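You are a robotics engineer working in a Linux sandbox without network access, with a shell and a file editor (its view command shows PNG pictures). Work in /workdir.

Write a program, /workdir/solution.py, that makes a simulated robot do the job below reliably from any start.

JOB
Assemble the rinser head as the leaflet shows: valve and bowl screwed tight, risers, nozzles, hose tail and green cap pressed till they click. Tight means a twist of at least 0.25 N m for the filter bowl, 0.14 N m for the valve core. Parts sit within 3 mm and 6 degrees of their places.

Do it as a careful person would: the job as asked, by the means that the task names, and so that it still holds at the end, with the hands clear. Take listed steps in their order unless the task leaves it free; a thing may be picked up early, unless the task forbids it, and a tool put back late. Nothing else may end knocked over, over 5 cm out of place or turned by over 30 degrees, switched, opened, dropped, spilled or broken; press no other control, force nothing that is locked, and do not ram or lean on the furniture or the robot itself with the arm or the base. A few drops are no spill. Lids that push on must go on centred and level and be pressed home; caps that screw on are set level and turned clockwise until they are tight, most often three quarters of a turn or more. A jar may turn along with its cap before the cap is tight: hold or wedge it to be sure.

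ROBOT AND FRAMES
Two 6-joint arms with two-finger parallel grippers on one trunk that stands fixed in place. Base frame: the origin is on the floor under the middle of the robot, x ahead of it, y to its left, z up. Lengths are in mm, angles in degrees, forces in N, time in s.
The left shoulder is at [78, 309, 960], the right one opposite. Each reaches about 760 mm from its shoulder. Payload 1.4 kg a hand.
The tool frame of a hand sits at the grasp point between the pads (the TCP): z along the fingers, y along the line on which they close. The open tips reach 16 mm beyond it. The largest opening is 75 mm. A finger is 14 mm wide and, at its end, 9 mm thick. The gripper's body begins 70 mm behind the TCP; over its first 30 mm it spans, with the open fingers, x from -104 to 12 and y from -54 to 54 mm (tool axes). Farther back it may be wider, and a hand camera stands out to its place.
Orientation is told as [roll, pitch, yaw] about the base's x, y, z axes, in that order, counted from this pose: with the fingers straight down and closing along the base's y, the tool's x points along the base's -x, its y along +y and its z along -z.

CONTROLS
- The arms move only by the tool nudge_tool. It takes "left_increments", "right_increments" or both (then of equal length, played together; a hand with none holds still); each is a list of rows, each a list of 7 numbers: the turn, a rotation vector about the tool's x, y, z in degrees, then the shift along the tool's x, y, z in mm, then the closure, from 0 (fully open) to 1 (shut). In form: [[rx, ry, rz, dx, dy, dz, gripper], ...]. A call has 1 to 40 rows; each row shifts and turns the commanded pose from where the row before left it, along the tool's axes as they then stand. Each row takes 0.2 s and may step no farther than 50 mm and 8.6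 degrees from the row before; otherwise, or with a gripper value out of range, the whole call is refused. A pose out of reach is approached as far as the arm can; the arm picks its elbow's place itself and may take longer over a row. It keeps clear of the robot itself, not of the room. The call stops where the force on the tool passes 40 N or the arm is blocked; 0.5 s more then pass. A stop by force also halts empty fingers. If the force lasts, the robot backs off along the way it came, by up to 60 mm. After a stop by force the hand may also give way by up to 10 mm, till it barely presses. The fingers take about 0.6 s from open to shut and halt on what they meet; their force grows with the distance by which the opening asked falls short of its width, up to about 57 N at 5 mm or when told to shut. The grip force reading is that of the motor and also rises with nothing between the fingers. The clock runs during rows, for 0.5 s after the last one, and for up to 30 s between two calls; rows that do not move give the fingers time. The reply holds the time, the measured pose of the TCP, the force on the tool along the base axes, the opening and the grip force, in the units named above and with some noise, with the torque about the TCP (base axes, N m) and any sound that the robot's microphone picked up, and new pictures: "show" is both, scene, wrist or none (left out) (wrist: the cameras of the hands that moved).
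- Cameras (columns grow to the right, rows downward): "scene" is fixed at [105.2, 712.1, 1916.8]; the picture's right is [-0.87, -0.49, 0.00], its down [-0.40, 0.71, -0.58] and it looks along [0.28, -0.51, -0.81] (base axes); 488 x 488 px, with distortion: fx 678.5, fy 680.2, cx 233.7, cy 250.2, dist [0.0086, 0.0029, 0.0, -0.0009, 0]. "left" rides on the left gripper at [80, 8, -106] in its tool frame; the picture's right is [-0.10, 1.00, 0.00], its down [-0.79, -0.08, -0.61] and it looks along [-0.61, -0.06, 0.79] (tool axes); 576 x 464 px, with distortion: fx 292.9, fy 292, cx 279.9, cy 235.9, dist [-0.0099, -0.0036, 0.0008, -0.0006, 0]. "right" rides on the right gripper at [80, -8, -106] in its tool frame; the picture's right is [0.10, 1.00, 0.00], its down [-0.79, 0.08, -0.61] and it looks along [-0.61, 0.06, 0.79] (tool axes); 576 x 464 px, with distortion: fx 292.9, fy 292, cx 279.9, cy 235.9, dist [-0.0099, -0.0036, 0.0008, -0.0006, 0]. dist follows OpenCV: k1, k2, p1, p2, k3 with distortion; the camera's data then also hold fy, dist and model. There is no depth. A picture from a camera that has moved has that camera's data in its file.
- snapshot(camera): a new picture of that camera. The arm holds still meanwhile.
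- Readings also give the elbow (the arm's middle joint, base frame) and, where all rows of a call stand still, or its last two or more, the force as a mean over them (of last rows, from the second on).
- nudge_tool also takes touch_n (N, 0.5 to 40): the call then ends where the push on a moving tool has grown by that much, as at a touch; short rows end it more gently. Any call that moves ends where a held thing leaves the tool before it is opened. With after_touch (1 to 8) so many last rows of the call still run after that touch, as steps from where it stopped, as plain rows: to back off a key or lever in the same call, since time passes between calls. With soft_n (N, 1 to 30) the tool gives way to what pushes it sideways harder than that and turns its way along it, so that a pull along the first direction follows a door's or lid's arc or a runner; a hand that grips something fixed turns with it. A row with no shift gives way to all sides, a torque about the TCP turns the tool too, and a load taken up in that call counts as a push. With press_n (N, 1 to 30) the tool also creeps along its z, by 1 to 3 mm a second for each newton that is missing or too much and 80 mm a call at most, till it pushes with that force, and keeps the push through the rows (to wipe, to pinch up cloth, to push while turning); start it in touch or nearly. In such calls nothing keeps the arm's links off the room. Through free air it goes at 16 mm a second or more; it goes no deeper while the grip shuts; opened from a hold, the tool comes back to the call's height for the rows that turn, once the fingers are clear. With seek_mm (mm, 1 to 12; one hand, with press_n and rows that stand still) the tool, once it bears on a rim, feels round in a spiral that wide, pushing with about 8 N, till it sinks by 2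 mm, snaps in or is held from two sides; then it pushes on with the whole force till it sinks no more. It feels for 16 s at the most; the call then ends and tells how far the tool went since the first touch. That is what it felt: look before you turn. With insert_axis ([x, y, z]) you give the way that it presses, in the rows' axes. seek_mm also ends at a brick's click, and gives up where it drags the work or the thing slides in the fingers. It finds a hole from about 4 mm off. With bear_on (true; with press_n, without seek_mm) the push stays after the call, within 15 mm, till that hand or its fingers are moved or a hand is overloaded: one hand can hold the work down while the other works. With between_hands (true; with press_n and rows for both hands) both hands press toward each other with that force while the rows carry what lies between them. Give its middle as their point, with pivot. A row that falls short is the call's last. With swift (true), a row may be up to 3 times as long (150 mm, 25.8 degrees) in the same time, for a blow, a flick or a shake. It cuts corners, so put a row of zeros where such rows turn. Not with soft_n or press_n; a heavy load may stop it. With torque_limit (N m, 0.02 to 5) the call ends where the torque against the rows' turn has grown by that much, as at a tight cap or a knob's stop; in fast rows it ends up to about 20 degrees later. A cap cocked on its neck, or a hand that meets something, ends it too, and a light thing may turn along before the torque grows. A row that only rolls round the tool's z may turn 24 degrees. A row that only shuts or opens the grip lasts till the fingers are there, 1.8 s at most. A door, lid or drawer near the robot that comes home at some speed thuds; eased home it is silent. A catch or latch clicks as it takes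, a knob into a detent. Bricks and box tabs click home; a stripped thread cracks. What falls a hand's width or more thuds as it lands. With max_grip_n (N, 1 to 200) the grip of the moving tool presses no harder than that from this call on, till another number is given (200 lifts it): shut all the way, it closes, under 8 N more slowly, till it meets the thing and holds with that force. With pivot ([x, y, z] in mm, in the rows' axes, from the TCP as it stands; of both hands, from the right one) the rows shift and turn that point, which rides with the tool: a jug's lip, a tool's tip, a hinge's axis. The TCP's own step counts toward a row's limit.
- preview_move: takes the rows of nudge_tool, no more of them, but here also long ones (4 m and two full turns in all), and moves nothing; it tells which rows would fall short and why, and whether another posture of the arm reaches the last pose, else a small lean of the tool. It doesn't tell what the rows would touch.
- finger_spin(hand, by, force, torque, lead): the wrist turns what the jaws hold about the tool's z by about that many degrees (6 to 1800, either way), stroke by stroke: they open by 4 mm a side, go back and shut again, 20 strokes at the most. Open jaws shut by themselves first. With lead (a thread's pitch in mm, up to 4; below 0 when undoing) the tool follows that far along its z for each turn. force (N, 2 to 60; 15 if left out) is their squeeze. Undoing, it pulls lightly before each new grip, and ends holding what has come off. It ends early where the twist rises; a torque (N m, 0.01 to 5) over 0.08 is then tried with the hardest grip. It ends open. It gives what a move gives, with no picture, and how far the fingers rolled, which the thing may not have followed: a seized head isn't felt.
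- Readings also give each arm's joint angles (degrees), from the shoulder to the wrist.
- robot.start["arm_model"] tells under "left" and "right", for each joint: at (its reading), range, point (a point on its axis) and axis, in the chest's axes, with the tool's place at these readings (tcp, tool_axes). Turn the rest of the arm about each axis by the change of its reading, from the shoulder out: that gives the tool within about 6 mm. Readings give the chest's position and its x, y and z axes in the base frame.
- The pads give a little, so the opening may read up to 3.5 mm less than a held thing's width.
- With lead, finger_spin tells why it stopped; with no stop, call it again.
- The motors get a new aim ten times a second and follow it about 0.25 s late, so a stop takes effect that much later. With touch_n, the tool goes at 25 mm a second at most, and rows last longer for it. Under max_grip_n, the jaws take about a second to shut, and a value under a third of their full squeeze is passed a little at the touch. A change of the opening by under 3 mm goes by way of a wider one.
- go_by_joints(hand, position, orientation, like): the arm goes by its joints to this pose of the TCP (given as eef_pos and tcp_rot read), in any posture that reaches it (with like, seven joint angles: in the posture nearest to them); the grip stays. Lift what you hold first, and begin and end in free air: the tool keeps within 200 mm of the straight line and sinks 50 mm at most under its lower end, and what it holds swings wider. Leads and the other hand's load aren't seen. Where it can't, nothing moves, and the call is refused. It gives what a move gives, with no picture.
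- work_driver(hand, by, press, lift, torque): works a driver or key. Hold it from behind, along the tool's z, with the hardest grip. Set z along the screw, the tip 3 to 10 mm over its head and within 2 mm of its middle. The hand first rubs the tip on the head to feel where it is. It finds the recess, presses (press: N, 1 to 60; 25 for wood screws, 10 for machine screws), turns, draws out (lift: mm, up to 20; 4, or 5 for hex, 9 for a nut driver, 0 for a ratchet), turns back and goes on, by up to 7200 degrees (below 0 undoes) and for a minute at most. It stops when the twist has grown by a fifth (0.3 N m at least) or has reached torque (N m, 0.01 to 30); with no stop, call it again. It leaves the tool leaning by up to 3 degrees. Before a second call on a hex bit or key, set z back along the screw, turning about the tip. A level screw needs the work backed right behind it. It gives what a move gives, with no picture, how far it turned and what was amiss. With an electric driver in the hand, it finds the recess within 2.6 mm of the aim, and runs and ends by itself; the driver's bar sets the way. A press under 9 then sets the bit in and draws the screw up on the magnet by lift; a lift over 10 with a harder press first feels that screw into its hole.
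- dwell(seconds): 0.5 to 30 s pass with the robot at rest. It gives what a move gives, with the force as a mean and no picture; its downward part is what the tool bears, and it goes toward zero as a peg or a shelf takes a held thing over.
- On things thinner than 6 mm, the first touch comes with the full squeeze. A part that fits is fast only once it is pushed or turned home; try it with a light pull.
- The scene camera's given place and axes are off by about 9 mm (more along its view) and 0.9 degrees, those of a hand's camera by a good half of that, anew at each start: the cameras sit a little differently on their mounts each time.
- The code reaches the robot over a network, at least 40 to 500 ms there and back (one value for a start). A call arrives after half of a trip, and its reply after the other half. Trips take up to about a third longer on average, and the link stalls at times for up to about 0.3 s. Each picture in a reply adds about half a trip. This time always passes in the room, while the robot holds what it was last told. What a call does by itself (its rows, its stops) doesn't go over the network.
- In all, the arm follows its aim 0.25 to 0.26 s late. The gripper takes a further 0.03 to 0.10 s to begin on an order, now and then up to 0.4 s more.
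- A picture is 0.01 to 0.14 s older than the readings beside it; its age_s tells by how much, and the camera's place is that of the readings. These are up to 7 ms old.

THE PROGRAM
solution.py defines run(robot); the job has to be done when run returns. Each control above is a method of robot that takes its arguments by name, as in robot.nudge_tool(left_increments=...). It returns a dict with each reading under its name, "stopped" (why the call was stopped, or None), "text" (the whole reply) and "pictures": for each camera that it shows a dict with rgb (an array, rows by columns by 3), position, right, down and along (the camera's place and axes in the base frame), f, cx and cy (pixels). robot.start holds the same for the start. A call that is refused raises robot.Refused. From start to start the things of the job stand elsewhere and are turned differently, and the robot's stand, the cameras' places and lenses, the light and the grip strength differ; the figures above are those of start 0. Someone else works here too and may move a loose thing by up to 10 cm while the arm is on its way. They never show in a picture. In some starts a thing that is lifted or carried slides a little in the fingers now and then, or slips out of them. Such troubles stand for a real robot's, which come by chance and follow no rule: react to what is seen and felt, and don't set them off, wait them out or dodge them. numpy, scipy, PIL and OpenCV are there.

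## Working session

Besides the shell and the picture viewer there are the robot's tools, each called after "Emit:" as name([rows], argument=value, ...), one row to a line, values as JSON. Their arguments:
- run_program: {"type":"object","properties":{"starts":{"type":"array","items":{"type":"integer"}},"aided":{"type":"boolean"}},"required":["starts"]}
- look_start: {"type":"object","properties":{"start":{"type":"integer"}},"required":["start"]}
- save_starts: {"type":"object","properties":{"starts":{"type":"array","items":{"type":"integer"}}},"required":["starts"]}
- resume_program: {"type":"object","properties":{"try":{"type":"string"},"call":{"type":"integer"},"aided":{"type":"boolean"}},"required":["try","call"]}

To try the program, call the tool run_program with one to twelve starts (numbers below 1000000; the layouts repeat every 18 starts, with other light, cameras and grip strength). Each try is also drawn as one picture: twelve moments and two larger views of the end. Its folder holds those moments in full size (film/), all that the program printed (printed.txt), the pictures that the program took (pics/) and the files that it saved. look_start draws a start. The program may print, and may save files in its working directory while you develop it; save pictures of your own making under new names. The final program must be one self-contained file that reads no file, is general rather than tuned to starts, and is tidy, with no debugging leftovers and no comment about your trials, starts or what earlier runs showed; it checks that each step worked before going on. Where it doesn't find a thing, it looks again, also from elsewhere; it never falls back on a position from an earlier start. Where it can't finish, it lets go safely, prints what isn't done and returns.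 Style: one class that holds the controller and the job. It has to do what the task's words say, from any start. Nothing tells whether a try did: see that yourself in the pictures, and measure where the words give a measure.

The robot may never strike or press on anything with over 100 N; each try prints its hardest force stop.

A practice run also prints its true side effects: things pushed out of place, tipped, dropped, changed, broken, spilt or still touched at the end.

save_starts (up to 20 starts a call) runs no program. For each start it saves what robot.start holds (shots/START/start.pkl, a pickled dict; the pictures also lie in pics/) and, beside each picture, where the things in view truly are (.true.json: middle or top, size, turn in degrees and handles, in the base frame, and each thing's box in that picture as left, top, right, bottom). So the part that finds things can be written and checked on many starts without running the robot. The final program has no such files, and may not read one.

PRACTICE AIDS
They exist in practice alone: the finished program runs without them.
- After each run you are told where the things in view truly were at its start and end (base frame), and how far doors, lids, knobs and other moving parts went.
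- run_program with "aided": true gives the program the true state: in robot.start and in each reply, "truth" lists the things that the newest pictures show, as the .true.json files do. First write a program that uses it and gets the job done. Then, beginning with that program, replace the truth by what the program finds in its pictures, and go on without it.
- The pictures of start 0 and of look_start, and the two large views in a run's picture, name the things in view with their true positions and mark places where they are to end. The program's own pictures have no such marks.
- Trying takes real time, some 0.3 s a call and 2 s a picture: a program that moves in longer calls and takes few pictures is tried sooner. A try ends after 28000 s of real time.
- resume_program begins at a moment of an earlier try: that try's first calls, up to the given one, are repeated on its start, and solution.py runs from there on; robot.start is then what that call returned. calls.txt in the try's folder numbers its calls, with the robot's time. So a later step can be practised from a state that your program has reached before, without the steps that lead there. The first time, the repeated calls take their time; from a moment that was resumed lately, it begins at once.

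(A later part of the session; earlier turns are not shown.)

```bash
cd /workdir; cat src/d_calib.py src/e_find.py
```

```text
# ---------------------------------------------------------------- the controller and the job

SIGHT_DOUBT = np.diag([0.15] * 3 + [0.003] * 3)


class RinserAssembly:
    """Finds the parts with the hand cameras and builds the rinser head from them."""

    def __init__(self, robot):
        self.robot, self.reading = robot, robot.start
        self.aim = {hand: self.tool_reading(hand) for hand in HANDS}
        self.gap = dict.fromkeys(HANDS, FULL_GAP)
        self.sense = {hand: np.zeros(6) for hand in HANDS}  # the way that each joint last moved
        self.bias = {hand: np.array([0, -0.2, 0, 0, 0, 0]) for hand in HANDS}  # what the joints miss their aim by
        self.sounds = []
        self.held = dict.fromkeys(HANDS)
        self.error = {hand: np.zeros(15) for hand in HANDS}  # joint offsets, base shift, camera seat
        self.error_doubt, self.mount_seen, self.mount_told, self.cloth = {}, {}, {}, {}
        self.sightings, self.landmarks, self.parts = [], {}, []

    # ------------------------------------------------------------ calibration

    def tool_reading(self, hand):
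        axes = Rotation.from_euler("xyz", self.reading[hand + "_tcp_rot"], degrees=True).as_matrix()
        return frame(self.reading[hand + "_eef_pos"], axes @ FINGERS_DOWN)

    def joints(self, hand):
        return np.delete(np.array(self.reading[hand + "_joint angles"], float), 2)

    def links(self, hand):
        return bent(self.joints(hand), inverse(hand, self.aim[hand]) - self.joints(hand))

    def tool(self, hand):
        """Where the tool truly is."""
        rounding = inv(forward(hand, self.joints(hand))) @ self.tool_reading(hand)
        return true_forward(hand, self.links(hand), self.error[hand]) @ rounding

    def mount(self, hand):
        return self.mount_told[hand] @ twist(self.error[hand][9:])

    def raw_view(self, hand):
        picture = self.reading["pictures"][hand]
        left, _, right = np.linalg.svd(np.array([picture["right"], picture["down"], picture["along"]], float).T)
        told = frame(picture["position"], left @ right)
        return Record(hand=hand, rgb=np.ascontiguousarray(picture["rgb"]), dist=picture["dist"], q=self.links(hand),
                      focal=np.array([picture["f"], picture["fy"]]), centre=np.array([picture["cx"], picture["cy"]]),
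                      gap=self.reading[hand + "_finger_gap"], on_tool=inv(self.tool_reading(hand)) @ told,
                      on_arm=inv(forward(hand, self.joints(hand))) @ told)

    def eye_of(self, view, change=np.zeros(15)):
        error = self.error[view.hand] + change
        return true_forward(view.hand, view.q, error) @ view.on_arm @ twist(error[9:])

    def eye_doubt(self, view):
        """Covariances of the camera's pose: from the arm's unknown error, and from the play of its joints."""
        back = inv(self.eye_of(view))
        slopes = slopes_of(lambda change: untwist(back @ self.eye_of(view, change)), 15)[1]
        play = slopes[:, :6] * JOINT_PLAY
        return slopes @ self.error_doubt[view.hand] @ slopes.T, play @ play.T + SIGHT_DOUBT

    def develop(self, view):
        """Adds to a raw view the camera's true pose, the hand's outline and the colours."""
        view.eye, view.clear = self.eye_of(view), clear_of_gripper(view, self.mount(view.hand))
        cloth, usual = cloth_colour(view), self.cloth[view.hand]
        exposure = 0 if cloth is None or np.ptp(cloth - usual) > 0.06 else np.clip((cloth - usual).mean(), -0.4, 0.4)
        view.colours, view.bench = colour_shares(view.rgb, usual + exposure), over_bench(view)
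        return view

    def know_camera(self, views):
        """Learns a hand camera's seat and colour cast from its first raw views."""
        hand, first = views[0].hand, views[0].on_tool
        self.mount_told[hand] = first @ twist(np.mean([untwist(inv(first) @ view.on_tool) for view in views], 0))
        self.mount_seen[hand] = fit_mount(views, self.mount_told[hand])
        self.error[hand][9:] = self.mount_seen[hand][0]
        for view in views:
            view.eye, view.clear = self.eye_of(view), clear_of_gripper(view, self.mount(hand))
        self.cloth[hand] = np.median([c for c in map(cloth_colour, views) if c is not None], 0)
        self.adjust()

    def adjust(self):
        """One least-squares step for both arms' errors and the landmarks' poses, from all sightings."""
        size = 15 * len(HANDS) + 3 * len(LANDMARKS)
        information, pull = np.eye(size) * 1e-4, np.zeros(size)
        for k, hand in enumerate(HANDS):
            arm, seat = slice(15 * k, 15 * k + 9), slice(15 * k + 9, 15 * k + 15)
            seen, weight = self.mount_seen.get(hand, (np.zeros(6), np.eye(6)))
            information[arm, arm] += error_prior(hand)
            information[seat, seat] += weight
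            pull[arm] -= error_prior(hand) @ self.error[hand][:9]
            pull[seat] -= weight @ (self.error[hand][9:] - seen)
        for sighting in self.sightings:
            def miss(change):
                pose = self.landmarks[sighting.kind].pose @ planar(*change[15:17], 0, change[17])
                return untwist(inv(self.eye_of(sighting.view, change[:15])) @ pose @ inv(sighting.pose))

            now, slopes = slopes_of(miss, 18)
            play = slopes[:, :6] * JOINT_PLAY
            weight = inv(sighting.doubt + play @ play.T + SIGHT_DOUBT)
            if sighting.weighed:
                weight /= max(1, now @ weight @ now / 12)
            sighting.weighed = True
            index = np.r_[15 * HANDS.index(sighting.view.hand) + np.arange(15),
                          30 + 3 * LANDMARKS.index(sighting.kind) + np.arange(3)]
            information[np.ix_(index, index)] += slopes.T @ weight @ slopes
            pull[index] -= slopes.T @ weight @ now
        doubt = inv(information)
        step = doubt @ pull
        for k, hand in enumerate(HANDS):
            mine = slice(15 * k, 15 * k + 15)
            self.error[hand], self.error_doubt[hand] = self.error[hand] + step[mine], doubt[mine, mine]
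        for kind, (x, y, yaw) in zip(LANDMARKS, step[30:].reshape(-1, 3)):
            if kind in self.landmarks:
                self.landmarks[kind].pose = self.landmarks[kind].pose @ planar(x, y, 0, yaw)

    def sight(self, shape, view, guess, doubt, reaches, screens=()):
        """Measures a landmark's full pose from one view, whose own pose has that doubt."""
        return fit_shape(shape, [view], lambda x: view.eye @ twist(x) @ inv(view.eye) @ guess,
                         doubt, reaches, screens)

    def add_sighting(self, kind, view):
        """Looks for a landmark in a view, and improves the calibration if it shows well."""
        view.eye, known = self.eye_of(view), self.landmarks.get(kind)
        doubt = 4 * sum(self.eye_doubt(view))
        if known and np.trace(doubt[3:, 3:]) < 4:
            guesses = [known.pose]
        else:
            guesses = search_flat(kind, view, known and known.pose)
        guesses = [pose for pose in guesses if marks_shown(kind, view, pose) >= 4]
        doubt = doubt + np.diag([9, 9, 9, 0.1, 0.1, 0.1])
        fits = [(self.sight(SHAPES[kind], view, pose, doubt, (14, 7, 4, 3, 2)), pose) for pose in guesses]
        if not fits:
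            return
        fit, guess = max(fits, key=lambda pair: pair[0].matched)
        fit = self.sight(SHAPES[kind], view, fit.pose, [20, 20, 20, 4, 4, 4], (1.5, 1.5))
        if fit.matched > 60 and fit.quality > 0.45:
            self.landmarks.setdefault(kind, Record(kind=kind, pose=guess))
            self.sightings.append(Record(view=view, kind=kind, pose=inv(view.eye) @ fit.pose, doubt=fit.doubt,
                                         weighed=False))
            self.adjust()

    def calibrate(self, views):
        """Finds the manifold and the board in the views and learns from them where the hands truly are."""
        def coverage(pair):
            slab = SHAPES[pair[0]][0]
            share = plan_view(pair[1], slab.colour, TABLE + slab.middle[2] + slab.half[2], 8.0)[1]
            return cv2.blur(share, (33, 33)).max() / slab.half[0] / slab.half[1]

        for kind, view in sorted(itertools.product(LANDMARKS, views), key=coverage, reverse=True):
            self.add_sighting(kind, view)
        self.adjust()
        for view in views:
            view.eye = self.eye_of(view)
            information, pull = inv(self.eye_doubt(view)[1]), np.zeros(6)
            for sighting in (s for s in self.sightings if s.view is view):
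                weight = inv(sighting.doubt + SIGHT_DOUBT)
                information += weight
                pull += weight @ untwist(inv(view.eye) @ self.landmarks[sighting.kind].pose @ inv(sighting.pose))
            view.eye = view.eye @ twist(np.linalg.solve(information, pull))
            view.bench = over_bench(view)

    # ------------------------------------------------------------ finding the parts

    def things(self, but=()):
        return [thing for thing in [*self.landmarks.values(), *self.parts] if all(thing is not b for b in but)]

    def floor_under(self, points):
        """Height of the table, the board or the manifold under each point."""
        floor = np.full(points.shape[:-1], TABLE)
        for thing in self.landmarks.values():
            local = apply(inv(thing.pose), points)
            for solid in (s for s in SHAPES[thing.kind] if s.radii is None):
                over = (np.abs(local - solid.middle)[..., :2] < solid.half[:2] - 1).all(-1)
                floor = np.where(over, np.maximum(floor, TABLE + solid.middle[2] + solid.half[2]), floor)
        return floor

    def rested(self, kind, poses):
        """The poses, raised or lowered till the part touches what is beneath it."""
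        points = CORNERS[kind] @ np.swapaxes(poses[..., :3, :3], -1, -2) + poses[..., None, :3, 3]
        poses = poses.copy()
        poses[..., 2, 3] += (self.floor_under(points) - points[..., 2]).max(-1)
        return poses

    def likely_spots(self, kind, views, count, near=None, within=np.inf, but=()):
        """Places on the bench where the views agree on a part's colour, the likeliest first."""
        cell = 4.0
        xs, ys = (np.arange(low + 8, high - 8, cell) for low, high in BENCH.T)
        if near is not None:
            xs, ys = xs[np.abs(xs - near[0]) < within + 30], ys[np.abs(ys - near[1]) < within + 30]
        grid = np.stack(np.meshgrid(xs, ys, TABLE), -1)[:, :, 0]
        grid[..., 2] = self.floor_under(grid)
        votes = 0
        for height in {min(RADIUS[kind], HEIGHT[kind] / 2), HEIGHT[kind] / 2}:
            points, total, seen = grid + Z * height, 0, 0.5
            for view in views:
                pixels = pixels_of(view, points)
                weight = sample(view.bench, pixels, cv2.INTER_NEAREST) * (300 / norm(points - view.eye[:3, 3], axis=-1))
                total, seen = total + weight * share_of(view, COLOUR[KEY_COLOUR[kind]], pixels), seen + weight
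            level = total / seen
            for thing in self.things(but):
                if thing.kind != "board":
                    level[distance_to(SHAPES[thing.kind], apply(inv(thing.pose), points)) < 4] = 0
            votes = np.maximum(votes, level)
        votes = cv2.GaussianBlur(votes ** 2, (0, 0), (0.8 if kind == "seal" else 0.35) * SIZE[kind] / cell)
        peaks = (votes == cv2.dilate(votes, np.ones((5, 5)))) & (votes > 0.015)
        if near is not None:
            peaks &= norm(grid[..., :2] - near[:2], axis=-1) < within
        return grid[peaks][np.argsort(-votes[peaks])[:count]]

    def best_views(self, views, point, count):
        """The views that show a point and its surroundings best."""
        def worth(view):
            pixels = pixels_of(view, point + 15 * ring(8))
            return sample(view.bench, pixels, cv2.INTER_NEAREST).mean() / norm(point - view.eye[:3, 3])

        return [view for view in sorted(views, key=worth, reverse=True)[:count] if worth(view) > 0]

    def refined(self, kind, pose, views, reaches, screens, level=False):
        """A resting part's pose fitted to its edges, with a score that is about 2 at best."""
        for rounds in (reaches[:-2], reaches[-2:]):
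            pose = pose if kind == "bar" else self.rested(kind, pose)
            middle = apply(pose, Z * HEIGHT[kind] / 2)
            lean = 0.01 if level else 1.5 if kind == "bar" else 6
            fit = fit_shape(SHAPES[kind], views, lambda x: frame(middle) @ twist(x) @ frame(-middle) @ pose,
                            [6, 6, 4 if kind == "bar" and not level else 1.2, lean, lean, 10], rounds, screens)
            pose = fit.pose
        net, area = colour_match(kind, fit.pose[None], views, screens)
        return Record(kind=kind, pose=fit.pose, seat=None, net=net[0], quality=fit.quality,
                      score=net[0] / (area + 15) + fit.quality)

    def identify(self, kind, views, spot, but=()):
        """The pose near a spot in which a part of this kind suits the views best, or None."""
        views = self.best_views(views, spot + Z * 10, 4)
        screens = [thing for thing in self.things(but)
                   if thing.kind != "board" and norm(middle_of(thing) - spot) < SIZE[thing.kind] + SIZE[kind] + 60]
        steps = np.arange(-3, 4) * np.clip(SIZE[kind] / 8, 2.5, 6)
        places = np.array([frame(spot + [dx, dy, 0]) for dx in steps for dy in steps])
        tries = []
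        for tilt in TILTS[kind] if views else ():
            yaws = range(0, 180, 6) if kind == "bar" else range(0, 360, 20) if tilt % 180 else (0,)
            for yaw in yaws[:len(yaws) // 2] if tilt and kind in ("riser", "cartridge") else yaws:
                poses = self.rested(kind, places @ turn(Z * yaw) @ turn(Y * tilt) @ shift(z=-HEIGHT[kind] / 2))
                net = colour_match(kind, poses, views, screens)[0]
                tries.append((net.max(), tilt, poses[net.argmax()]))
        tries.sort(key=lambda attempt: -attempt[0])
        chosen = []
        for net, tilt, pose in tries:
            new = all(angle_between(pose[:3, 2], other[:3, 2]) > 45 for other in chosen)
            if new and net > 0.55 * tries[0][0] > 0 and len(chosen) < 5:
                chosen.append(pose)
        fits = []
        for pose in chosen:
            fits.append(self.refined(kind, pose, views, (8, 4, 3, 2, 1.5), screens))
            lean = angle_between(fits[-1].pose[:3, 2], Z)
            if lean < (1.5 if kind == "bar" else 6) or lean > 172:
                fits[-1] = self.refined(kind, self.levelled(fits[-1]), views, (3, 2, 1.5), screens, level=True)
        most = max([fit.net for fit in fits] + [1])
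        return max(fits, key=lambda fit: fit.score + 0.5 * fit.net / most, default=None)

    def levelled(self, part):
        """A nearly upright or inverted part's pose, made exactly so."""
        axes = turn(Z * heading(part.pose[:, 0])) @ turn(X * (0 if part.pose[2, 2] > 0 else 180))
        return self.rested(part.kind, frame(middle_of(part)) @ axes @ shift(z=-HEIGHT[part.kind] / 2))

    def search(self, kind, views, count, near=None, within=np.inf, but=()):
        """Up to so many loose parts of a kind, apart from those already known."""
        fits = [self.identify(kind, views, spot, but) for spot in
                self.likely_spots(kind, views, count + 3, near, within, but)]
        found = []
        for fit in sorted(filter(None, fits), key=lambda fit: -fit.score):
            others = [thing for thing in self.things(but) + found if thing.kind != "board"]
            points = apply(fit.pose, SKIN[kind].points)
            inside = max((np.mean(distance_to(SHAPES[o.kind], apply(inv(o.pose), points)) < 1) for o in others), default=0)
            if fit.score > 0.8 and inside < 0.12 and len(found) < count:
                found.append(fit)
        return found
```

```bash
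cd /workdir; cat src/f_motion.py src/g_plan.py src/h_job.py
```

```text
    # ------------------------------------------------------------ moving

    def motors_for(self, hand, poses):
        """The motors' angles that truly put the tool at these poses."""
        q = inverse(hand, frame(-self.error[hand][6:9]) @ poses) - self.error[hand][:6]
        return 2 * q - bent(q, 0)

    def pose_at(self, hand, q):
        return true_forward(hand, bent(q, 0), self.error[hand])

    def play(self, hand, aims, **options):
        """Sends the arm's aim through these poses; returns why it stopped, if it did."""
        rows, last = [], self.aim[hand]
        for aim in aims:
            step = untwist(inv(last) @ aim)
            count = int(max(norm(step[:3]) / 48, norm(step[3:]) / 8.4)) + 1
            for between in [last @ twist(step * k / count) for k in range(1, count + 1)]:
                row = untwist(inv(last) @ between)
                rows.append(([*map(float, np.roll(row, 3)), 1 - self.gap[hand] / FULL_GAP], between))
                last = between
        while rows:
            chunk, rows = rows[:40], rows[40:]
            chosen = {name: value for name, value in options.items() if name != "show" or not rows}
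            self.reading = self.robot.nudge_tool(**{hand + "_increments": [row for row, _ in chunk]}, **chosen)
            self.aim[hand] = chunk[-1][1]
            self.sounds += sounds_in(self.reading["text"])
            if self.reading["stopped"]:
                self.aim[hand] = self.tool_reading(hand)
                return self.reading["stopped"]
        return None

    def follow(self, hand, path, loads=0.0, **options):
        """Moves the joints along a path of angles, each one aimed ahead by what friction and loads hold it back."""
        aims, anchor = [], self.motors_for(hand, self.tool(hand))
        for q, load in zip(path, loads * np.ones(np.shape(path))):
            moves = np.abs(q - anchor) > 0.12
            self.sense[hand] = np.where(moves, np.sign(q - anchor), self.sense[hand])
            anchor = np.where(moves, q, anchor)
            aims.append(forward(hand, q + load + self.bias[hand] + self.sense[hand] * (JOINT_LAG + BACKLASH)))
        return self.play(hand, aims + aims[-1:], **options)

    def line(self, hand, start, goal, step):
        """Joint angles along the straight way between two poses, or None if some are out of reach."""
        way = untwist(inv(start) @ goal)
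        count = int(max(norm(way[:3]), 5 * norm(way[3:])) / step) + 1
        path = self.motors_for(hand, np.array([start @ twist(way * k / count) for k in range(1, count + 1)]))
        return path if joint_margin(path).min() > -8 else None

    def slide(self, hand, goal, step=12, **options):
        """Moves the tool straight to a pose, by so many mm a row."""
        path = self.line(hand, self.tool(hand), goal, step)
        if path is None:
            raise Setback("a place is out of reach")
        return self.follow(hand, path, **options)

    def approach(self, hand, goal, way, heights=(14, 6, 0)):
        """Comes to a pose from along a way, in steps that each make up for the last one's miss."""
        for height in heights:
            if self.slide(hand, frame(way * height) @ goal, 8):
                raise Setback(f"the {hand} hand met something")

    def load(self, hand, point, force, torque=0.0):
        """How far to aim the joints ahead to push down at a point of the tool, and to twist clockwise about it."""
        q = self.joints(hand)
        start = forward(hand, q)

        def work(change):
            pose = forward(hand, q + change)
            return np.array([-force * apply(pose, point)[2] - 1000 * torque * np.radians(untwist(pose @ inv(start))[5])])

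        return slopes_of(work, 6)[1][0] / STIFFNESS

    def push(self, hand, point, forces, rows=3, **options):
        """Takes the push at a point of the tool from one force to another, with nothing sideways."""
        q = self.motors_for(hand, self.tool(hand)) + self.bias[hand]
        loads = np.outer(np.linspace(*forces, rows + 1)[1:], self.load(hand, point, 1.0))
        return self.play(hand, [forward(hand, q + load) for load in loads], **options)

    def sweep(self, hand, stations, step):
        """Joint angles through some postures, the tool moving by about so many mm a row."""
        path = []
        for start, goal in zip(stations, stations[1:]):
            poses = [forward(hand, start + (goal - start) * share) for share in np.linspace(0, 1, 7)]
            ways = [untwist(inv(a) @ b) for a, b in zip(poses, poses[1:])]
            count = int(6 * max(max(norm(way[:3]), 5.5 * norm(way[3:])) for way in ways) / step) + 1
            path += [start + (goal - start) * k / count for k in range(1, count + 1)]

    def travel(self, hand, goal, **options):
        """Takes the tool to a pose by the lowest way that clears everything, with the other arm parked."""
        other = HANDS[1 - HANDS.index(hand)]
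        if goal is not PARK[hand] and norm(self.tool(other)[:3, 3] - PARK[other][:3, 3]) > 60:
            self.travel(other, PARK[other])
        part, start = self.held[hand], self.tool(hand)
        points, needs = hand_at(self.reading[hand + "_finger_gap"] + 10), HAND[:, 3]
        if part:
            points = np.vstack([points, apply(part.in_hand, CORNERS[part.kind][::4])])
            needs = np.r_[needs, np.zeros(len(points) - len(needs))]
        relief, ways = self.relief([part]), []
        ends = min(12, room_on(relief, np.array([start, goal]), points, needs).min() - 1)
        for level in (0, *range(830, 1011, 30)):
            stations = [self.raised(hand, start, max(level - start[2, 3], 0)), self.raised(hand, goal, max(level - goal[2, 3], 0))]
            path = self.sweep(hand, [self.joints(hand), *stations, self.motors_for(hand, goal)], 28 if part else 42)
            room = room_on(relief, np.array([self.pose_at(hand, q) for q in self.sweep(hand, stations, 15)]), points, needs)
            ways.append((min(room.min(), 14 if level else ends), path))
            if room.min() >= (14 if level else max(ends, 5)):
                ways = ways[-1:]
                break
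        stop = self.follow(hand, max(ways, key=lambda way: way[0])[1], **options)
        if stop:
            raise Setback(f"the {hand} arm was stopped on its way ({stop})")

    def raised(self, hand, pose, by):
        """Joint angles for a pose raised by so much, and drawn toward the shoulder if it has to be."""
        inward = unit((SHOULDER[hand] - pose[:3, 3]) * [1, 1, 0])
        for back in (0, 10, 25, 50):
            q = self.motors_for(hand, frame(Z * by + inward * back) @ pose)
            if joint_margin(q) > -3:
                return q
        return np.clip(q, JOINT_LOW, JOINT_HIGH) if np.isfinite(q).all() else self.joints(hand)

    def set_gap(self, hand, gap, **options):
        self.gap[hand] = float(np.clip(gap, 0, FULL_GAP))
        self.play(hand, [self.aim[hand]] * 2, **options)

    def picture(self, hand):
        """A developed view from a hand's camera, from the last reply if that holds one."""
        if hand not in (self.reading.get("pictures") or {}):
            self.play(hand, [self.aim[hand]], show="wrist")
        return self.develop(self.raw_view(hand))

    def survey(self):
        """Looks over the bench with both hands, and learns their calibration from it."""
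        views = []
        for hand in HANDS:
            self.travel(hand, PARK[hand])
        for hand in HANDS:
            for x, y, z, azimuth, lean in SURVEY:
                self.travel(hand, tool_pose((x, -y * SIDE[hand], z), -azimuth * SIDE[hand], lean), show="wrist")
                views.append(self.raw_view(hand))
        for hand in HANDS:
            self.know_camera([view for view in views if view.hand == hand])
        self.calibrate([self.develop(view) for view in views])
        return views

    # ------------------------------------------------------------ planning

    def relief(self, but=()):
        """A height map of the bench with its things and the leaflet's stand, widened by each ring."""
        xs = RELIEF_CORNER[0] + RELIEF_CELL * np.arange(380)
        heights = np.tile(np.clip(TABLE + 2 * (xs - BENCH[1, 0]), TABLE, 1010), (700, 1)).astype(np.float32)
        solids = []
        for thing in self.things(but):
            for solid in (s for s in SHAPES[thing.kind] if s.half[2] > 0):
                rim = [[1, 1], [1, -1], [-1, -1], [-1, 1]] if solid.radii is None else ring(16)[:, :2]
                points = apply(thing.pose, solid.middle + solid.half * [(*xy, z) for xy in rim for z in (-1, 1)])
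                solids.append((points[:, 2].max(), (points[:, :2] - RELIEF_CORNER) / RELIEF_CELL))
        for top, cells in sorted(solids, key=lambda solid: solid[0]):
            cv2.fillConvexPoly(heights, cv2.convexHull(np.round(16 * cells).astype(np.int32)), float(top), shift=4)
        sizes = [2 * int(ring_size / RELIEF_CELL) + 1 for ring_size in RELIEF_RINGS]
        return np.dstack([cv2.dilate(heights, cv2.getStructuringElement(cv2.MORPH_ELLIPSE, (n, n))) for n in sizes])

    def holds(self, hand, kind, pose, relief, spare, fitting=False):
        """For each grasp of a part at that pose, the cost of the best tool pose for it, and that pose."""
        grasps = GRASPS[kind]
        tools = spins_of(kind, pose) @ np.array([grasp.pose for grasp in grasps])[:, None]
        q = self.motors_for(hand, tools)
        margin = np.minimum(joint_margin(q), joint_margin(self.motors_for(hand, shift(z=40) @ tools)) + 3)
        lean = np.degrees(np.arccos(np.clip(-tools[..., 2, 2], -1, 1)))
        tip = np.degrees(np.arcsin(np.clip(np.abs(tools[..., 2, 1]), 0, 1)))
        cost = (lean / 32) ** 2 + (tip / 12) ** 2 + (np.maximum(18 - margin, 0) / 9) ** 2 + (q[..., 5] / 120) ** 2
        cost += (np.maximum(tools[..., 2, 0], 0) / 0.4) ** 2 + fitting * (lean / 20) ** 2
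        cost[(margin < 2) | (lean > 85) | (tip > 35)] = np.inf
        if fitting:
            cost[[not grasp.fits for grasp in grasps]] = np.inf
        widths = np.array([grasp.width for grasp in grasps])
        for width in np.unique(widths):
            mine = np.isfinite(cost) & (widths == width)[:, None]
            if mine.any():
                points = hand_at(min(width + 2 * spare, FULL_GAP))
                room = room_on(relief, tools[mine], points, HAND[:, 3])
                room_aloft = room_on(relief, tools[mine], points[HAND[:, 2] < -5], HAND[HAND[:, 2] < -5, 3])
                cost[mine] += np.where(room < -0.5, np.inf, (np.maximum(4 - room, 0) / 2.5) ** 2
                                       + (np.maximum(10 - room_aloft, 0) / 6) ** 2)
        best = cost.argmin(1)
        return cost[np.arange(len(best)), best], tools[np.arange(len(best)), best]

    def free_places(self, part, relief, lying=False):
        """Poses in which the part could be put down for a moment, within both hands' reach where possible."""
        kind = part.kind
        grid = np.stack(np.meshgrid(np.arange(366, 560, 8.0), np.arange(-220, 221, 8.0), TABLE), -1).reshape(-1, 3)
        grid[:, 2] = self.floor_under(grid)
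        far = np.max([norm((grid - SHOULDER[hand])[:, :2], axis=1) for hand in HANDS], 0)
        places = []
        for yaw in range(0, 180, 30) if kind == "bar" else range(0, 360, 45) if lying else (0,):
            axes = turn(Z * yaw) @ (turn(Y * 90) if lying else np.eye(4)) @ shift(z=-HEIGHT[kind] / 2)
            cover = apply(axes, CORNERS[kind][::3])
            if kind == "bar":
                feet = apply(axes, CORNERS[kind][::3] * [0.4, 1, 1])
            else:
                feet = np.vstack([cover, cover + 7 * unit(cover * [1, 1, 0])])
            flat = np.abs(heights_on(relief, grid[:, None] + feet)[..., 0] - grid[:, 2:]).max(1) < 1
            above = heights_on(relief, grid[:, None] + cover) - grid[:, 2, None, None]
            crowd = heights_on(relief, grid[:, None] + (RADIUS[kind] + 22) * ring(12))[..., -1] - grid[:, 2:]
            edge = np.maximum(400 - grid[:, 0] - cover[:, 0].min(), 0)
            cost = np.where(flat & (above[..., 2].max(1) < 1), far + 3 * np.clip(crowd, 0, 40).mean(1) + edge, np.inf)
            for _ in range(1 if lying else 2 if kind == "bar" else 3):
                if np.isfinite(cost.min()):
                    spot = grid[cost.argmin()]
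                    places.append(self.rested(kind, frame(spot) @ axes))
                    cost[norm(grid - spot, axis=1) < 60] = np.inf
        return places

    def next_move(self, part, seat):
        """The first move of the best chain of moves that takes a part to its seat, by way of free places."""
        relief, own = self.relief([part]), np.array([grasp.cost for grasp in GRASPS[part.kind]])

        def stop(pose, spare, fitting=False):
            return Record(pose=pose, rest=0 if fitting else np.inf, move=None,
                          holds={hand: self.holds(hand, part.kind, pose, relief, spare, fitting) for hand in HANDS})

        def relax(start, goals):
            for goal, hand in itertools.product(goals, HANDS):
                cost = own + start.holds[hand][0] + goal.holds[hand][0] + goal.rest + 6
                best = cost.argmin()
                if goal is not start and cost[best] < start.rest:
                    start.rest, start.move = cost[best], Record(
                        hand=hand, grasp=GRASPS[part.kind][best], pick=start.holds[hand][1][best], cost=cost[best],
                        put=goal.holds[hand][1][best], place=goal.pose, final=goal is stops[0])

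        source, stops = stop(part.pose, 8), [stop(seat, 4, True)]
        for lying, enough in ((None, 13), (False, 27), (True, np.inf)):
            if lying is not None and not (lying and part.kind in ("bar", "seal")):
                stops += [stop(pose, 8) for pose in self.free_places(part, relief, lying)]
            for start in [*stops[1:], *stops[1:], source]:
                relax(start, stops)
            if source.rest < enough:
                break
        if not source.move:
            raise Setback(f"no grasp reaches the {part.kind}")
        return source.move

    # ------------------------------------------------------------ handling

    def hover_for(self, tool, rise):
        """The way back from a tool pose along which the camera keeps the part in sight, and the pose that far back."""
        way = -tool[:3, 2] / -tool[2, 2] if tool[2, 0] > 0.1 else Z
        return way, frame(way * rise) @ tool

    def see_in_hand(self, hand, view, part, doubt=3.0):
        """Measures how a part sits between the fingers."""
        tool, guess = view.eye @ inv(self.mount(hand)), part.in_hand
        fit = fit_shape(SHAPES[part.kind], [view], lambda x: tool @ twist(x) @ guess,
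                        [doubt, 0.6, doubt, 1, 1.5 * doubt, 1], (10, 5, 3, 2, 1.5))
        part.in_hand = inv(tool) @ fit.pose
        return fit

    def assembly(self):
        """The shape of the manifold with all that is fitted to it."""
        return SHAPES["manifold"] + [Record(**{**vars(solid), "middle": solid.middle + part.seat})
                                     for part in self.parts if part.seat is not None for solid in SHAPES[part.kind]]

    def see_manifold(self, view):
        """The manifold's pose as this view has it, which cancels what is left of the arm's error."""
        loose = [part for part in self.parts if part.seat is None]
        doubt = 2 * sum(self.eye_doubt(view)) + np.diag([2, 2, 1, 0.02, 0.02, 0.02])
        return self.sight(self.assembly(), view, self.landmarks["manifold"].pose, doubt, (8, 4, 3, 2, 1.5, 1.5), loose)
```

```bash
cd /workdir; cat dev/harness.py dev/boot.py dev/exp.py dev/lg.sh dev/vw.py
```

```text
exec(open('/workdir/dev/boot.py').read())
import builtins,traceback,copy
_log=open('log.txt','a')
def log(*a): builtins.print(*a,file=_log,flush=True)
STD=('eef_pos','tcp_rot','ft_force','mean force','wrist_torque','finger_gap','finger_force','joint angles','elbow','joints allow','chest ','time_s')
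class Proxy:
    def __init__(s,robot): s.r=robot; s.start=robot.start; s.Refused=robot.Refused; s.n=0; s.J=None; s.truth={}; s.note(robot.start); s.last=robot.start; s.verbose=1
    def note(s,r):
        for t in r.get('truth') or []: pass
        if r.get('truth'): s.seen=r['truth']
    def __getattr__(s,name):
        f=getattr(s.r,name)
        def call(**k):
            r=f(**k); s.n+=1; s.note(r)
            h=k.get('hand') or ('left' if 'left_increments' in k else 'right')
            if name=='preview_move': log(f'[{s.n}] preview',r['text']); return r
            s.last=r; fn=sys._getframe(1); chain=[]
            while fn and len(chain)<4:
                if fn.f_code.co_name not in('play','follow','call','run','<module>'): chain.append(fn.f_code.co_name)
                fn=fn.f_back
            ex=[l for l in r['text'].split('\n') if l.strip() and not any(x in l[:25] for x in STD) and not l.startswith('truth')]
            opts={a:b for a,b in k.items() if not a.endswith('increments') and a!='hand'}
            rows=len(k.get(h+'_increments',[]))
            if s.verbose: log(f"[{s.n}] {r['time_s']} {'<'.join(chain[:2])} {h[0]}{rows} {opts or ''} p={r[h+'_eef_pos']} F={r[h+'_ft_force']} T={r[h+'_wrist_torque']} g={r[h+'_finger_gap']}/{r[h+'_finger_force']}",r['stopped'] or '',*[e[:400] for e in ex])
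            return r
        return call
def keyof(r): return np.r_[r['time_s'],r['left_eef_pos'],r['right_eef_pos']]
def slim(o,seen):
    "drops big arrays from views"
    if isinstance(o,Record) and hasattr(o,'rgb') and id(o) not in seen:
        seen[id(o)]=(o,{k:o.__dict__.pop(k) for k in('colours','bench','clear') if k in o.__dict__})
def checkpoint(J,name,**extra):
    seen={}
    for v in [s.view for s in J.sightings]+list(extra.get('views',[]))+list(getattr(J,'views',[])): slim(v,seen)
    d={k:v for k,v in J.__dict__.items() if k not in('robot','reading')}
    f=f'/workdir/cache/ck/{os.path.basename(os.getcwd())}_{J.robot.n}_{os.getpid()}'
    pickle.dump((d,extra,J.robot.n),open(f+'.pkl','wb')); np.save(f+'.npy',keyof(J.reading))
    for o,kept in seen.values(): o.__dict__.update(kept)
    log(f'CHECKPOINT {name} call {J.robot.n}')
def restore(J):
    if J.reading['time_s']==0: return None
    fs=sorted(glob.glob('/workdir/cache/ck/*.npy'),key=lambda f:(norm(np.load(f)-keyof(J.reading)).round(1),-os.path.getmtime(f)))
    d,extra,n=pickle.load(open(fs[0][:-4]+'.pkl','rb')); log('RESTORED',fs[0],norm(np.load(fs[0])-keyof(J.reading)))
    J.__dict__.update(d); J.robot.n=n
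    for v in getattr(J,'views',[]): e=v.eye; J.develop(v); v.eye=e; v.bench=over_bench(v)
    return extra
def truth_pose(t):
    k=KIND[t['name']]
    if t['tilt']<1: return upright(t)
    return frame(t['centre'])@turn(Z*t['yaw'])@turn(Y*t['tilt'])@shift(z=-HEIGHT[k]/2)
_shots=[0]
def save_view(J,v,things=(),label='',z=1.5,box=None):
    _shots[0]+=1; name=f'{J.robot.n:04d}_{label}'.replace(' ','_')
    os.makedirs('my',exist_ok=True)
    cv2.imwrite(f'my/{name}.jpg',overlay(v,things,z,box,1.2,name)[...,::-1])
    d={k:x for k,x in v.__dict__.items() if k not in('colours','bench','clear','rgb')}
    pickle.dump((d,cv2.imencode('.png',v.rgb)[1],list(things),J.mount(v.hand),J.cloth[v.hand],J.robot.last.get('truth')),open(f'my/{name}.pkl','wb'))
exec(open('/workdir/dev/exp.py').read())
def run(robot):
    t0=time.process_time()
    try: experiment(Proxy(robot))
    except Exception: log(traceback.format_exc()); print('EXC')
    import resource; log('cpu',round(time.process_time()-t0),'rss',resource.getrusage(0).ru_maxrss//1024)
import sys,os; sys.path.insert(0,'/workdir/dev')
import pickle,time,glob
def assemble(): return ''.join(open(f).read() for f in sorted(glob.glob('/workdir/src/[a-z]_*.py')))
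_src=assemble(); _fn=f'/tmp/rinser_{os.getpid()}.py'; open(_fn,'w').write(_src); exec(compile(_src,_fn,'exec'))
cv2.setNumThreads(1)
import vw
np.set_printoptions(precision=2,suppress=True,linewidth=200)
KIND={'rinser manifold':'manifold','bowl seal':'seal','filter cartridge':'cartridge','spray bar':'bar','filter bowl':'bowl','hose tail':'tail','valve core':'core','valve cap':'cap','riser pipe':'riser','spray nozzle':'nozzle','rinser parts board':'board'}
def runname(s): return f'00{6 if s<9 else 7}_start{s}'
def load(s):
    P=vw.pics(runname(s)); J=RinserAssembly(Record(start=P[0][3])); V=[]; T={}
    for i,c,p,r in P:
        if 'cmd' in r: J.aim={h:frame(*r['cmd'][h]) for h in HANDS}
        if c!='scene': J.reading=r; v=J.raw_view(c); v.tag=r.get('tag'); V.append(v)
        for t in r.get('truth',[]):
            if t['name'] in KIND and not any(k[0]==KIND[t['name']] and norm(np.subtract(k[1],t['centre']))<8 for k in T): T[KIND[t['name']],tuple(t['centre'])]=t
    return J,V,[dict(t,kind=k[0]) for k,t in T.items()]
def overlay(v,things,z=2,box=None,gain=1,label=None):
    im=cv2.resize(np.clip(v.rgb*float(gain),0,255).astype(np.uint8),None,fx=z,fy=z,interpolation=cv2.INTER_CUBIC)
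    for kind,pose in things:
        pts=outline(SHAPES[kind],(inv(pose)@v.eye)[:3,3])[0]
        for u in pixels_of(v,apply(pose,pts)):
            if np.abs(u).max()<2000: cv2.circle(im,tuple(np.round((u+.5)*z-.5).astype(int)),1 if z>1.5 else 0,(255,0,255),-1)
    if box is not None:
        c,w=box; u=np.round((pixels_of(v,c)+.5)*z).astype(int); im=cv2.getRectSubPix(im,(int(w*z),int(w*z)),(float(u[0]),float(u[1])))
    im=np.ascontiguousarray(im[::-1,::-1])
    if label is not None: cv2.putText(im,str(label),(3,12),0,0.45,(80,255,80),1)
    return im
def pmap(f,items):
    import multiprocessing as mp
    with mp.get_context('fork').Pool(2) as p: return p.map(f,items,1)
def upright(t): return planar(*t['centre'][:2],t['foot_top_z'][0],t['yaw'])
def tcache(s): return pickle.load(open(f'/workdir/cache/t{s}.pkl','rb'))
PAINT=dict(cloth=(60,45,60),wood=(150,120,80),grey=(110,120,130),blue=(40,100,255),brass=(255,120,0),steel=(255,0,255),black=(0,0,0),white=(255,255,255),yellow=(255,255,0),red=(255,0,0),glass=(0,200,200),green=(0,220,0),brown=(70,30,0),navy=(0,0,120))
def painted(v): return np.clip(np.tensordot(v.colours/255,np.array([PAINT[n] for n in COLOUR],float),(0,0))*(.4+.6*v.clear[...,None]),0,255).astype(np.uint8)[::-1,::-1]
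def begin(robot):
    J=RinserAssembly(robot); log('')
    if restore(J) is None:
        T={}
        def note(r):
            for t in r.get('truth') or []:
                if t['name'] in KIND and KIND[t['name']] in PARTS and not any(k[0]==t['name'] and norm(np.subtract(k[1],t['centre']))<8 for k in T): T[t['name'],tuple(t['centre'])]=t
        robot.note=note; note(robot.start); robot.verbose=0
        J.survey()
        J.parts=[Record(kind=KIND[t['name']],pose=truth_pose(t),seat=None) for t in T.values()]
        del robot.note; robot.verbose=1
        J.play('right',[J.aim['right']]); checkpoint(J,'survey')
    return J
def tru(J,kind,near):
    T=[t for t in J.robot.last.get('truth') or [] if KIND.get(t['name'])==kind]
    if not T: return None
    return min(T,key=lambda t:norm(near-np.array(t['centre'])))
def say(J,part,label):
    t=tru(J,part.kind,middle_of(part)); M=tru(J,'manifold',np.zeros(3))
    if t is None: return log('  ##',label,part.kind,'not seen')
    rel=apply(inv(upright(M)),t['centre'])-Z*(DECK+HEIGHT[part.kind]/2) if M else None
    log('  ##',label,part.kind,'mine',middle_of(part).round(1),'tilt %.1f'%angle_between(part.pose[:3,2],Z),'true',t['centre'],t['tilt'],'yaw',t['yaw'],'foot on deck',rel if rel is None else rel.round(1),'M',M and (M['centre'],M['yaw']))
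def pick(J,part,m):
    h=m.hand; J.gap[h]=min(m.grasp.width+20,75); way,hover=J.hover_for(m.pick,55)
    J.travel(h,hover,show='wrist'); v=J.picture(h)
    fit=J.refined(part.kind,part.pose,[v],(10,5,3,2,1.5),[p for p in J.parts if p is not part],level=abs(part.pose[2,2])>.999)
    save_view(J,v,[(part.kind,fit.pose)],'look '+part.kind); d=middle_of(fit)-middle_of(part); log('  look',d,'score %.2f'%fit.score)
    if norm(d)>6: d=0*d
    goal=frame(d)@m.pick; part.pose=frame(d)@part.pose; say(J,part,'look')
    J.approach(h,goal,way,(20,0)); log('  miss',goal[:3,3]-J.tool(h)[:3,3]); J.set_gap(h,0)
    part.in_hand=inv(J.tool(h))@part.pose; g=apply(part.in_hand,Z*m.grasp.pose[2,3]); part.in_hand=shift(y=-g[1])@part.in_hand; J.held[h]=part
    J.slide(h,shift(z=45)@goal,show='wrist'); v=J.picture(h); before=part.in_hand
    fit=J.see_in_hand(h,v,part); part.pose=J.tool(h)@part.in_hand; log('  in hand',untwist(part.in_hand@inv(before)),'q %.2f'%fit.quality,fit.sought); say(J,part,'lifted')
    save_view(J,v,[(part.kind,fit.pose)],'held '+part.kind)
def tool_for(J,h,part,pose,like):
    "tool pose that puts the held part at pose, spun like the planned one"
    spins=[pose@turn(Z*a) for a in ((0,180) if part.kind=='bar' else range(0,360,1))]
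    return min((s@inv(part.in_hand) for s in spins),key=lambda t:norm(t[:3,:3]-like[:3,:3]))
def release(J,h,part,m,rise=55):
    J.set_gap(h,min(m.grasp.width+14,75)); J.held[h]=None; way,hover=J.hover_for(J.tool(h),rise)
    J.slide(h,hover,show='wrist'); v=J.picture(h); say(J,part,'released'); save_view(J,v,[(part.kind,part.pose)],'left '+part.kind); return v
def put(J,part,m):
    h=m.hand; goal=tool_for(J,h,part,m.place,m.put); J.travel(h,shift(z=30)@goal)
    J.approach(h,goal,Z,(8,)); J.slide(h,shift(z=-2)@goal,3); log('  put dz',(J.tool(h)@part.in_hand)[2,3]-m.place[2,3])
    part.pose=J.rested(part.kind,J.tool(h)@part.in_hand); release(J,h,part,m)
def down(J,h): return [float(a) for a in J.aim[h][:3,:3].T@-Z]
def foot(J,h,part,M): return (apply(inv(M),(J.tool(h)@part.in_hand)[:3,3])-Z*DECK).round(1)
def bring(J,part,seat,mouth):
    "takes the part to hover with its foot 4 mm over mouth (height above deck)"
    for n in range(4):
        m=J.next_move(part,J.landmarks['manifold'].pose@frame(seat+Z*(3 if part.kind=='seal' else 0))); log('MOVE',part.kind,m.hand,'final',m.final,'lean',angle_between(-m.pick[:3,2],Z).round(),angle_between(-m.put[:3,2],Z).round(),'to',m.place[:3,3],'grasp',m.grasp.pose[:3,3])
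        pick(J,part,m)
        if m.final: break
        put(J,part,m)
    h=m.hand; entry=frame([seat[0],seat[1],DECK+mouth])
    goal=tool_for(J,h,part,J.landmarks['manifold'].pose@entry,m.put); J.travel(h,shift(z=25)@goal,show='wrist'); v=J.picture(h); before=part.in_hand
    fit=J.see_in_hand(h,v,part,2); part.pose=fit.pose; mf=J.see_manifold(v); M=mf.pose
    log('  in hand',untwist(part.in_hand@inv(before)),'q %.2f'%fit.quality,'manifold',untwist(inv(J.landmarks['manifold'].pose)@M),'q %.2f'%mf.quality,mf.sought); say(J,part,'hover')
    save_view(J,v,[(part.kind,fit.pose),('manifold',M)],'hover '+part.kind)
    goal=tool_for(J,h,part,M@entry,m.put); creep(J,h,goal,(12,4,4)); log('  foot',foot(J,h,part,M),'want',entry[:2,3])
    return m,M
def click(J,part,seat,mouth,force=20,seek=4):
    m,M=bring(J,part,seat,mouth); h=m.hand
    J.play(h,[J.aim[h]]*5,press_n=force,seek_mm=seek,insert_axis=down(J,h),show='wrist'); log('  foot',foot(J,h,part,M)); part.pose=J.tool(h)@part.in_hand; say(J,part,'sought')
    J.play(h,[J.aim[h]]*10,press_n=30,insert_axis=down(J,h),show='wrist'); log('  foot',foot(J,h,part,M)); say(J,part,'pressed')
    J.play(h,[J.aim[h]]*10,press_n=1,insert_axis=down(J,h)); log('  foot',foot(J,h,part,M))
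    part.pose=J.tool(h)@part.in_hand; v=release(J,h,part,m); t=tru(J,part.kind,middle_of(part))
    part.seat=np.array([seat[0],seat[1],t['centre'][2]-HEIGHT[part.kind]/2-TABLE]); part.pose=J.landmarks['manifold'].pose@frame(part.seat)
    J.play(h,[J.aim[h]]); checkpoint(J,part.kind); return part
def nearest(J,kind): return min([p for p in J.parts if p.kind==kind and p.seat is None],key=lambda p:norm(middle_of(p)-SHOULDER['right'])+500*(p.pose[2,2]<.9))

def glide(J,h,goal,amps,rep,ff=np.zeros(6)):
    q0=J.motors_for(h,J.tool(h)); q1=J.motors_for(h,goal); n=len(amps)*rep; A=[]
    J.sense[h]=np.where(np.abs(q1-q0)>.12,np.sign(q1-q0),J.sense[h])*ff
    for i in range(n+1):
        a=amps[i//rep]*(-1)**(i//rep) if i<n else 0
        A.append(forward(h,q0+(q1-q0)*min(1,(i+1)/(n*.6))+J.bias[h]+a*JOINT_LAG*(1-ff)+J.sense[h]*JOINT_LAG))
    J.play(h,A)
def creep(J,h,goal,heights):
    for z in heights:
        g=shift(z=z)@goal; glide(J,h,g,[1.5,1.3,1.15,1,.85,.7],2,np.array([0,1,0,0,0,0]))
        J.bias[h]=J.bias[h]+.6*(J.motors_for(h,g)-J.motors_for(h,J.tool(h)))
def precision(J):
    h='right'; J.robot.verbose=0; M=J.landmarks['manifold'].pose; rng=np.random.default_rng(int(M[0,3])); R={}
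    j2=np.array([0,1,0,0,0,0]); j24=np.array([0,1,0,1,0,0])
    V={'ff':lambda g:J.slide(h,g,3),'d2':lambda g:glide(J,h,g,[1.5,1.3,1.15,1,.85,.7],2),'d2f':lambda g:glide(J,h,g,[1.5,1.3,1.15,1,.85,.7],2,j2),
       'd1f':lambda g:glide(J,h,g,[2.4,2.2,2,1.8,1.6,1.4,1.2,1],1,j2),'d2ff':lambda g:glide(J,h,g,[1.3,1.1,.9,.7],2,j24)}
    n=0
    while n<25:
        p=apply(M,[rng.uniform(-60,60),rng.uniform(-40,40),70]); g=tool_pose(p,heading(p-SHOULDER[h])+rng.uniform(-70,70),rng.choice([0,0,15,30]))
        if joint_margin(J.motors_for(h,g))<8: continue
        name=list(V)[n%5]; n+=1; J.bias[h]=np.array([0,-.2,0,0,0,0]); J.travel(h,shift(z=30)@g); E=[]
        for z in (18,11,5,0):
            t=shift(z=z)@g; V[name](t); E.append(apply(t,[0,0,20])-apply(J.tool(h),[0,0,20]))
            J.bias[h]=J.bias[h]+.6*(J.motors_for(h,t)-J.motors_for(h,J.tool(h)))
        R.setdefault(name,[]).append(E)
    pickle.dump(R,open('R.pkl','wb'))
def state(J,h,part,M,label):
    J.play(h,[J.aim[h]],show='wrist'); part.pose=J.tool(h)@part.in_hand; log('  foot',foot(J,h,part,M)); say(J,part,label)
def seat_it(J,part,seat,mouth,forces):
    m,M=bring(J,part,seat,mouth); h=m.hand; tip=part.in_hand[:3,3]
    goal=tool_for(J,h,part,M@frame(seat),J.tool(h)); J.slide(h,shift(z=-2)@goal,1.5); state(J,h,part,M,'lowered'); last=0
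    for f in forces:
        J.push(h,tip,(last,f)); last=f; log('  push',f,foot(J,h,part,M))
    state(J,h,part,M,'pushed'); J.push(h,tip,(last,0),4); log('  foot',foot(J,h,part,M))
    return m,M
def done(J,part,seat,m):
    h=m.hand; part.pose=J.tool(h)@part.in_hand; v=release(J,h,part,m); t=tru(J,part.kind,middle_of(part))
    part.seat=np.array([seat[0],seat[1],t['centre'][2]-HEIGHT[part.kind]/2-TABLE if t else seat[2]]); part.pose=J.landmarks['manifold'].pose@frame(part.seat)
    J.play(h,[J.aim[h]]); checkpoint(J,part.kind); return part
def twist_now(J,h,c):
    r=J.reading; return -(np.array(r[h+'_wrist_torque'])+np.cross(J.tool(h)[:3,3]-c,r[h+'_ft_force'])/1000)[2]*-1
def screw(J,part,m,M,seat,strokes):
    h=m.hand; c=apply(M,seat); about=lambda a:frame(c)@turn(Z*a)@frame(-c); rel=J.relief([part]); tip=part.in_hand[:3,3]
    for k in range(strokes):
        T=J.tool(h); A=np.arange(-180,181,5); P=np.array([about(a)@T for a in A])
        ok=(joint_margin(J.motors_for(h,P))>4)&(room_on(rel,P,hand_at(m.grasp.width+12),HAND[:,3])>1); i=j=36
        while i>0 and ok[i-1] and j-i<24: i-=1
        while k and j<72 and ok[j+1] and j<36+20: j+=1
        log('  stroke',k,A[j],A[i])
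        if k:
            J.set_gap(h,m.grasp.width+12); J.follow(h,J.motors_for(h,P[37:j+1])) if j>36 else 0; creep(J,h,P[j],(0,)); J.set_gap(h,0); i=max(j-20,i)
        for a in range(j,i,-5):
            Q=P[max(a-5,i):a][::-1]; J.follow(h,J.motors_for(h,Q),J.load(h,tip,4)); tw=twist_now(J,h,c)
            log('   turn',A[max(a-5,i)],'lag %.1f'%untwist(J.tool(h)@inv(Q[-1]))[5],'twist %.2f'%tw,foot(J,h,part,M))
            if tw>.9: break
        J.push(h,tip,(4,0),2); state(J,h,part,M,'stroke')
        if tw>.9: break
def experiment(robot):
    J=begin(robot); s=int(os.getcwd().split('start')[-1])
    if s in(13,16): return precision(J)
    if s in(4,8):
        p=nearest(J,'cartridge'); S=np.array([*NECK,DECK]); m,M=seat_it(J,p,S,14.4,(5,10,15)); done(J,p,S,m)
        p=nearest(J,'bowl'); S=np.array([*NECK,DECK+4]); m,M=seat_it(J,p,S,58,(4,)); checkpoint(J,'bowl on',m=m,M=M); screw(J,p,m,M,S,10); done(J,p,S,m)
    else:
        p=nearest(J,'core'); S=np.array([*VALVE_BOSS,DECK-2]); m,M=seat_it(J,p,S,6.3,(4,)); checkpoint(J,'core on',m=m,M=M); screw(J,p,m,M,S,12); done(J,p,S,m)
        top=p.seat[2]+40; p=nearest(J,'cap'); S=np.array([*VALVE_BOSS,top-10]); m,M=seat_it(J,p,S,top-DECK,(5,8,11,14,17,20,24)); done(J,p,S,m)
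        p=nearest(J,'tail'); S=np.array([*HOSE_PORT,DECK-11.6]); m,M=seat_it(J,p,S,1.8,(5,8,11,14,17,20,24)); done(J,p,S,m)
#!/bin/bash
# compact view of a run's log
sed -E "s/'insert_axis': \[[^]]*\]//; s/ p=\[[^]]*\]//; s/ T=\[[^]]*\]//; s/(stopped in row [0-9]+ \([a-z]+ hand\): the force on the tool changed).*/TOUCH/; s/ stopped in row [0-9]+ \([a-z]+ hand\)/ STOP/g; s/(STOP.*) STOP.*/\1/; s/; the commanded pose is now the measured one//; s/it sank and bears again, or is held from two sides/SANK/; s/ M \(.*//; s/'show': 'wrist'//" /workdir/runs/$1/log.txt | grep -v "slide<approach\|travel<" | cut -c1-${2:-330}
import pickle, cv2, numpy as np, json
from kin import *
def proj(pic,P):
    P=np.atleast_2d(np.asarray(P,float))-pic['position']; M=np.array([pic['right'],pic['down'],pic['along']])
    q=P@M.T; x,y=q[:,0]/q[:,2],q[:,1]/q[:,2]; k1,k2,p1,p2,k3=pic['dist']; r2=x*x+y*y; s=1+k1*r2+k2*r2*r2+k3*r2**3
    return np.c_[pic['f']*(x*s+2*p1*x*y+p2*(r2+2*x*x))+pic['cx'],pic['fy']*(y*s+p1*(r2+2*y*y)+2*p2*x*y)+pic['cy']]
def pics(run):
    L=pickle.load(open(f'/workdir/runs/{run}/log.pkl','rb')); out=[]
    for i,r in enumerate(L):
        for c,p in (r.get('pictures') or {}).items(): 
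            if p['rgb'].ndim<3: p['rgb']=cv2.imdecode(p['rgb'],1)
            out.append((i,c,p,r))
    return out
def crop(rgb,u,v,w,h=None,z=3,flip=True,label=None):
    h=h or w
    im=cv2.getRectSubPix(np.ascontiguousarray(rgb),(w,h),(float(u),float(v)))
    if flip: im=im[::-1,::-1]
    im=cv2.resize(im,None,fx=z,fy=z,interpolation=cv2.INTER_CUBIC)
    if label: cv2.putText(im,str(label),(3,12),0,0.45,(255,80,80),1)
    return im
def sheet(ims,n,name):
    h=max(i.shape[0] for i in ims); w=max(i.shape[1] for i in ims); W=np.zeros((h*-(-len(ims)//n),w*n,3),np.uint8)
    for k,i in enumerate(ims): W[h*(k//n):h*(k//n)+i.shape[0],w*(k%n):w*(k%n)+i.shape[1]]=i
    cv2.imwrite(f'/workdir/v/{name}.png',W[...,::-1])
```

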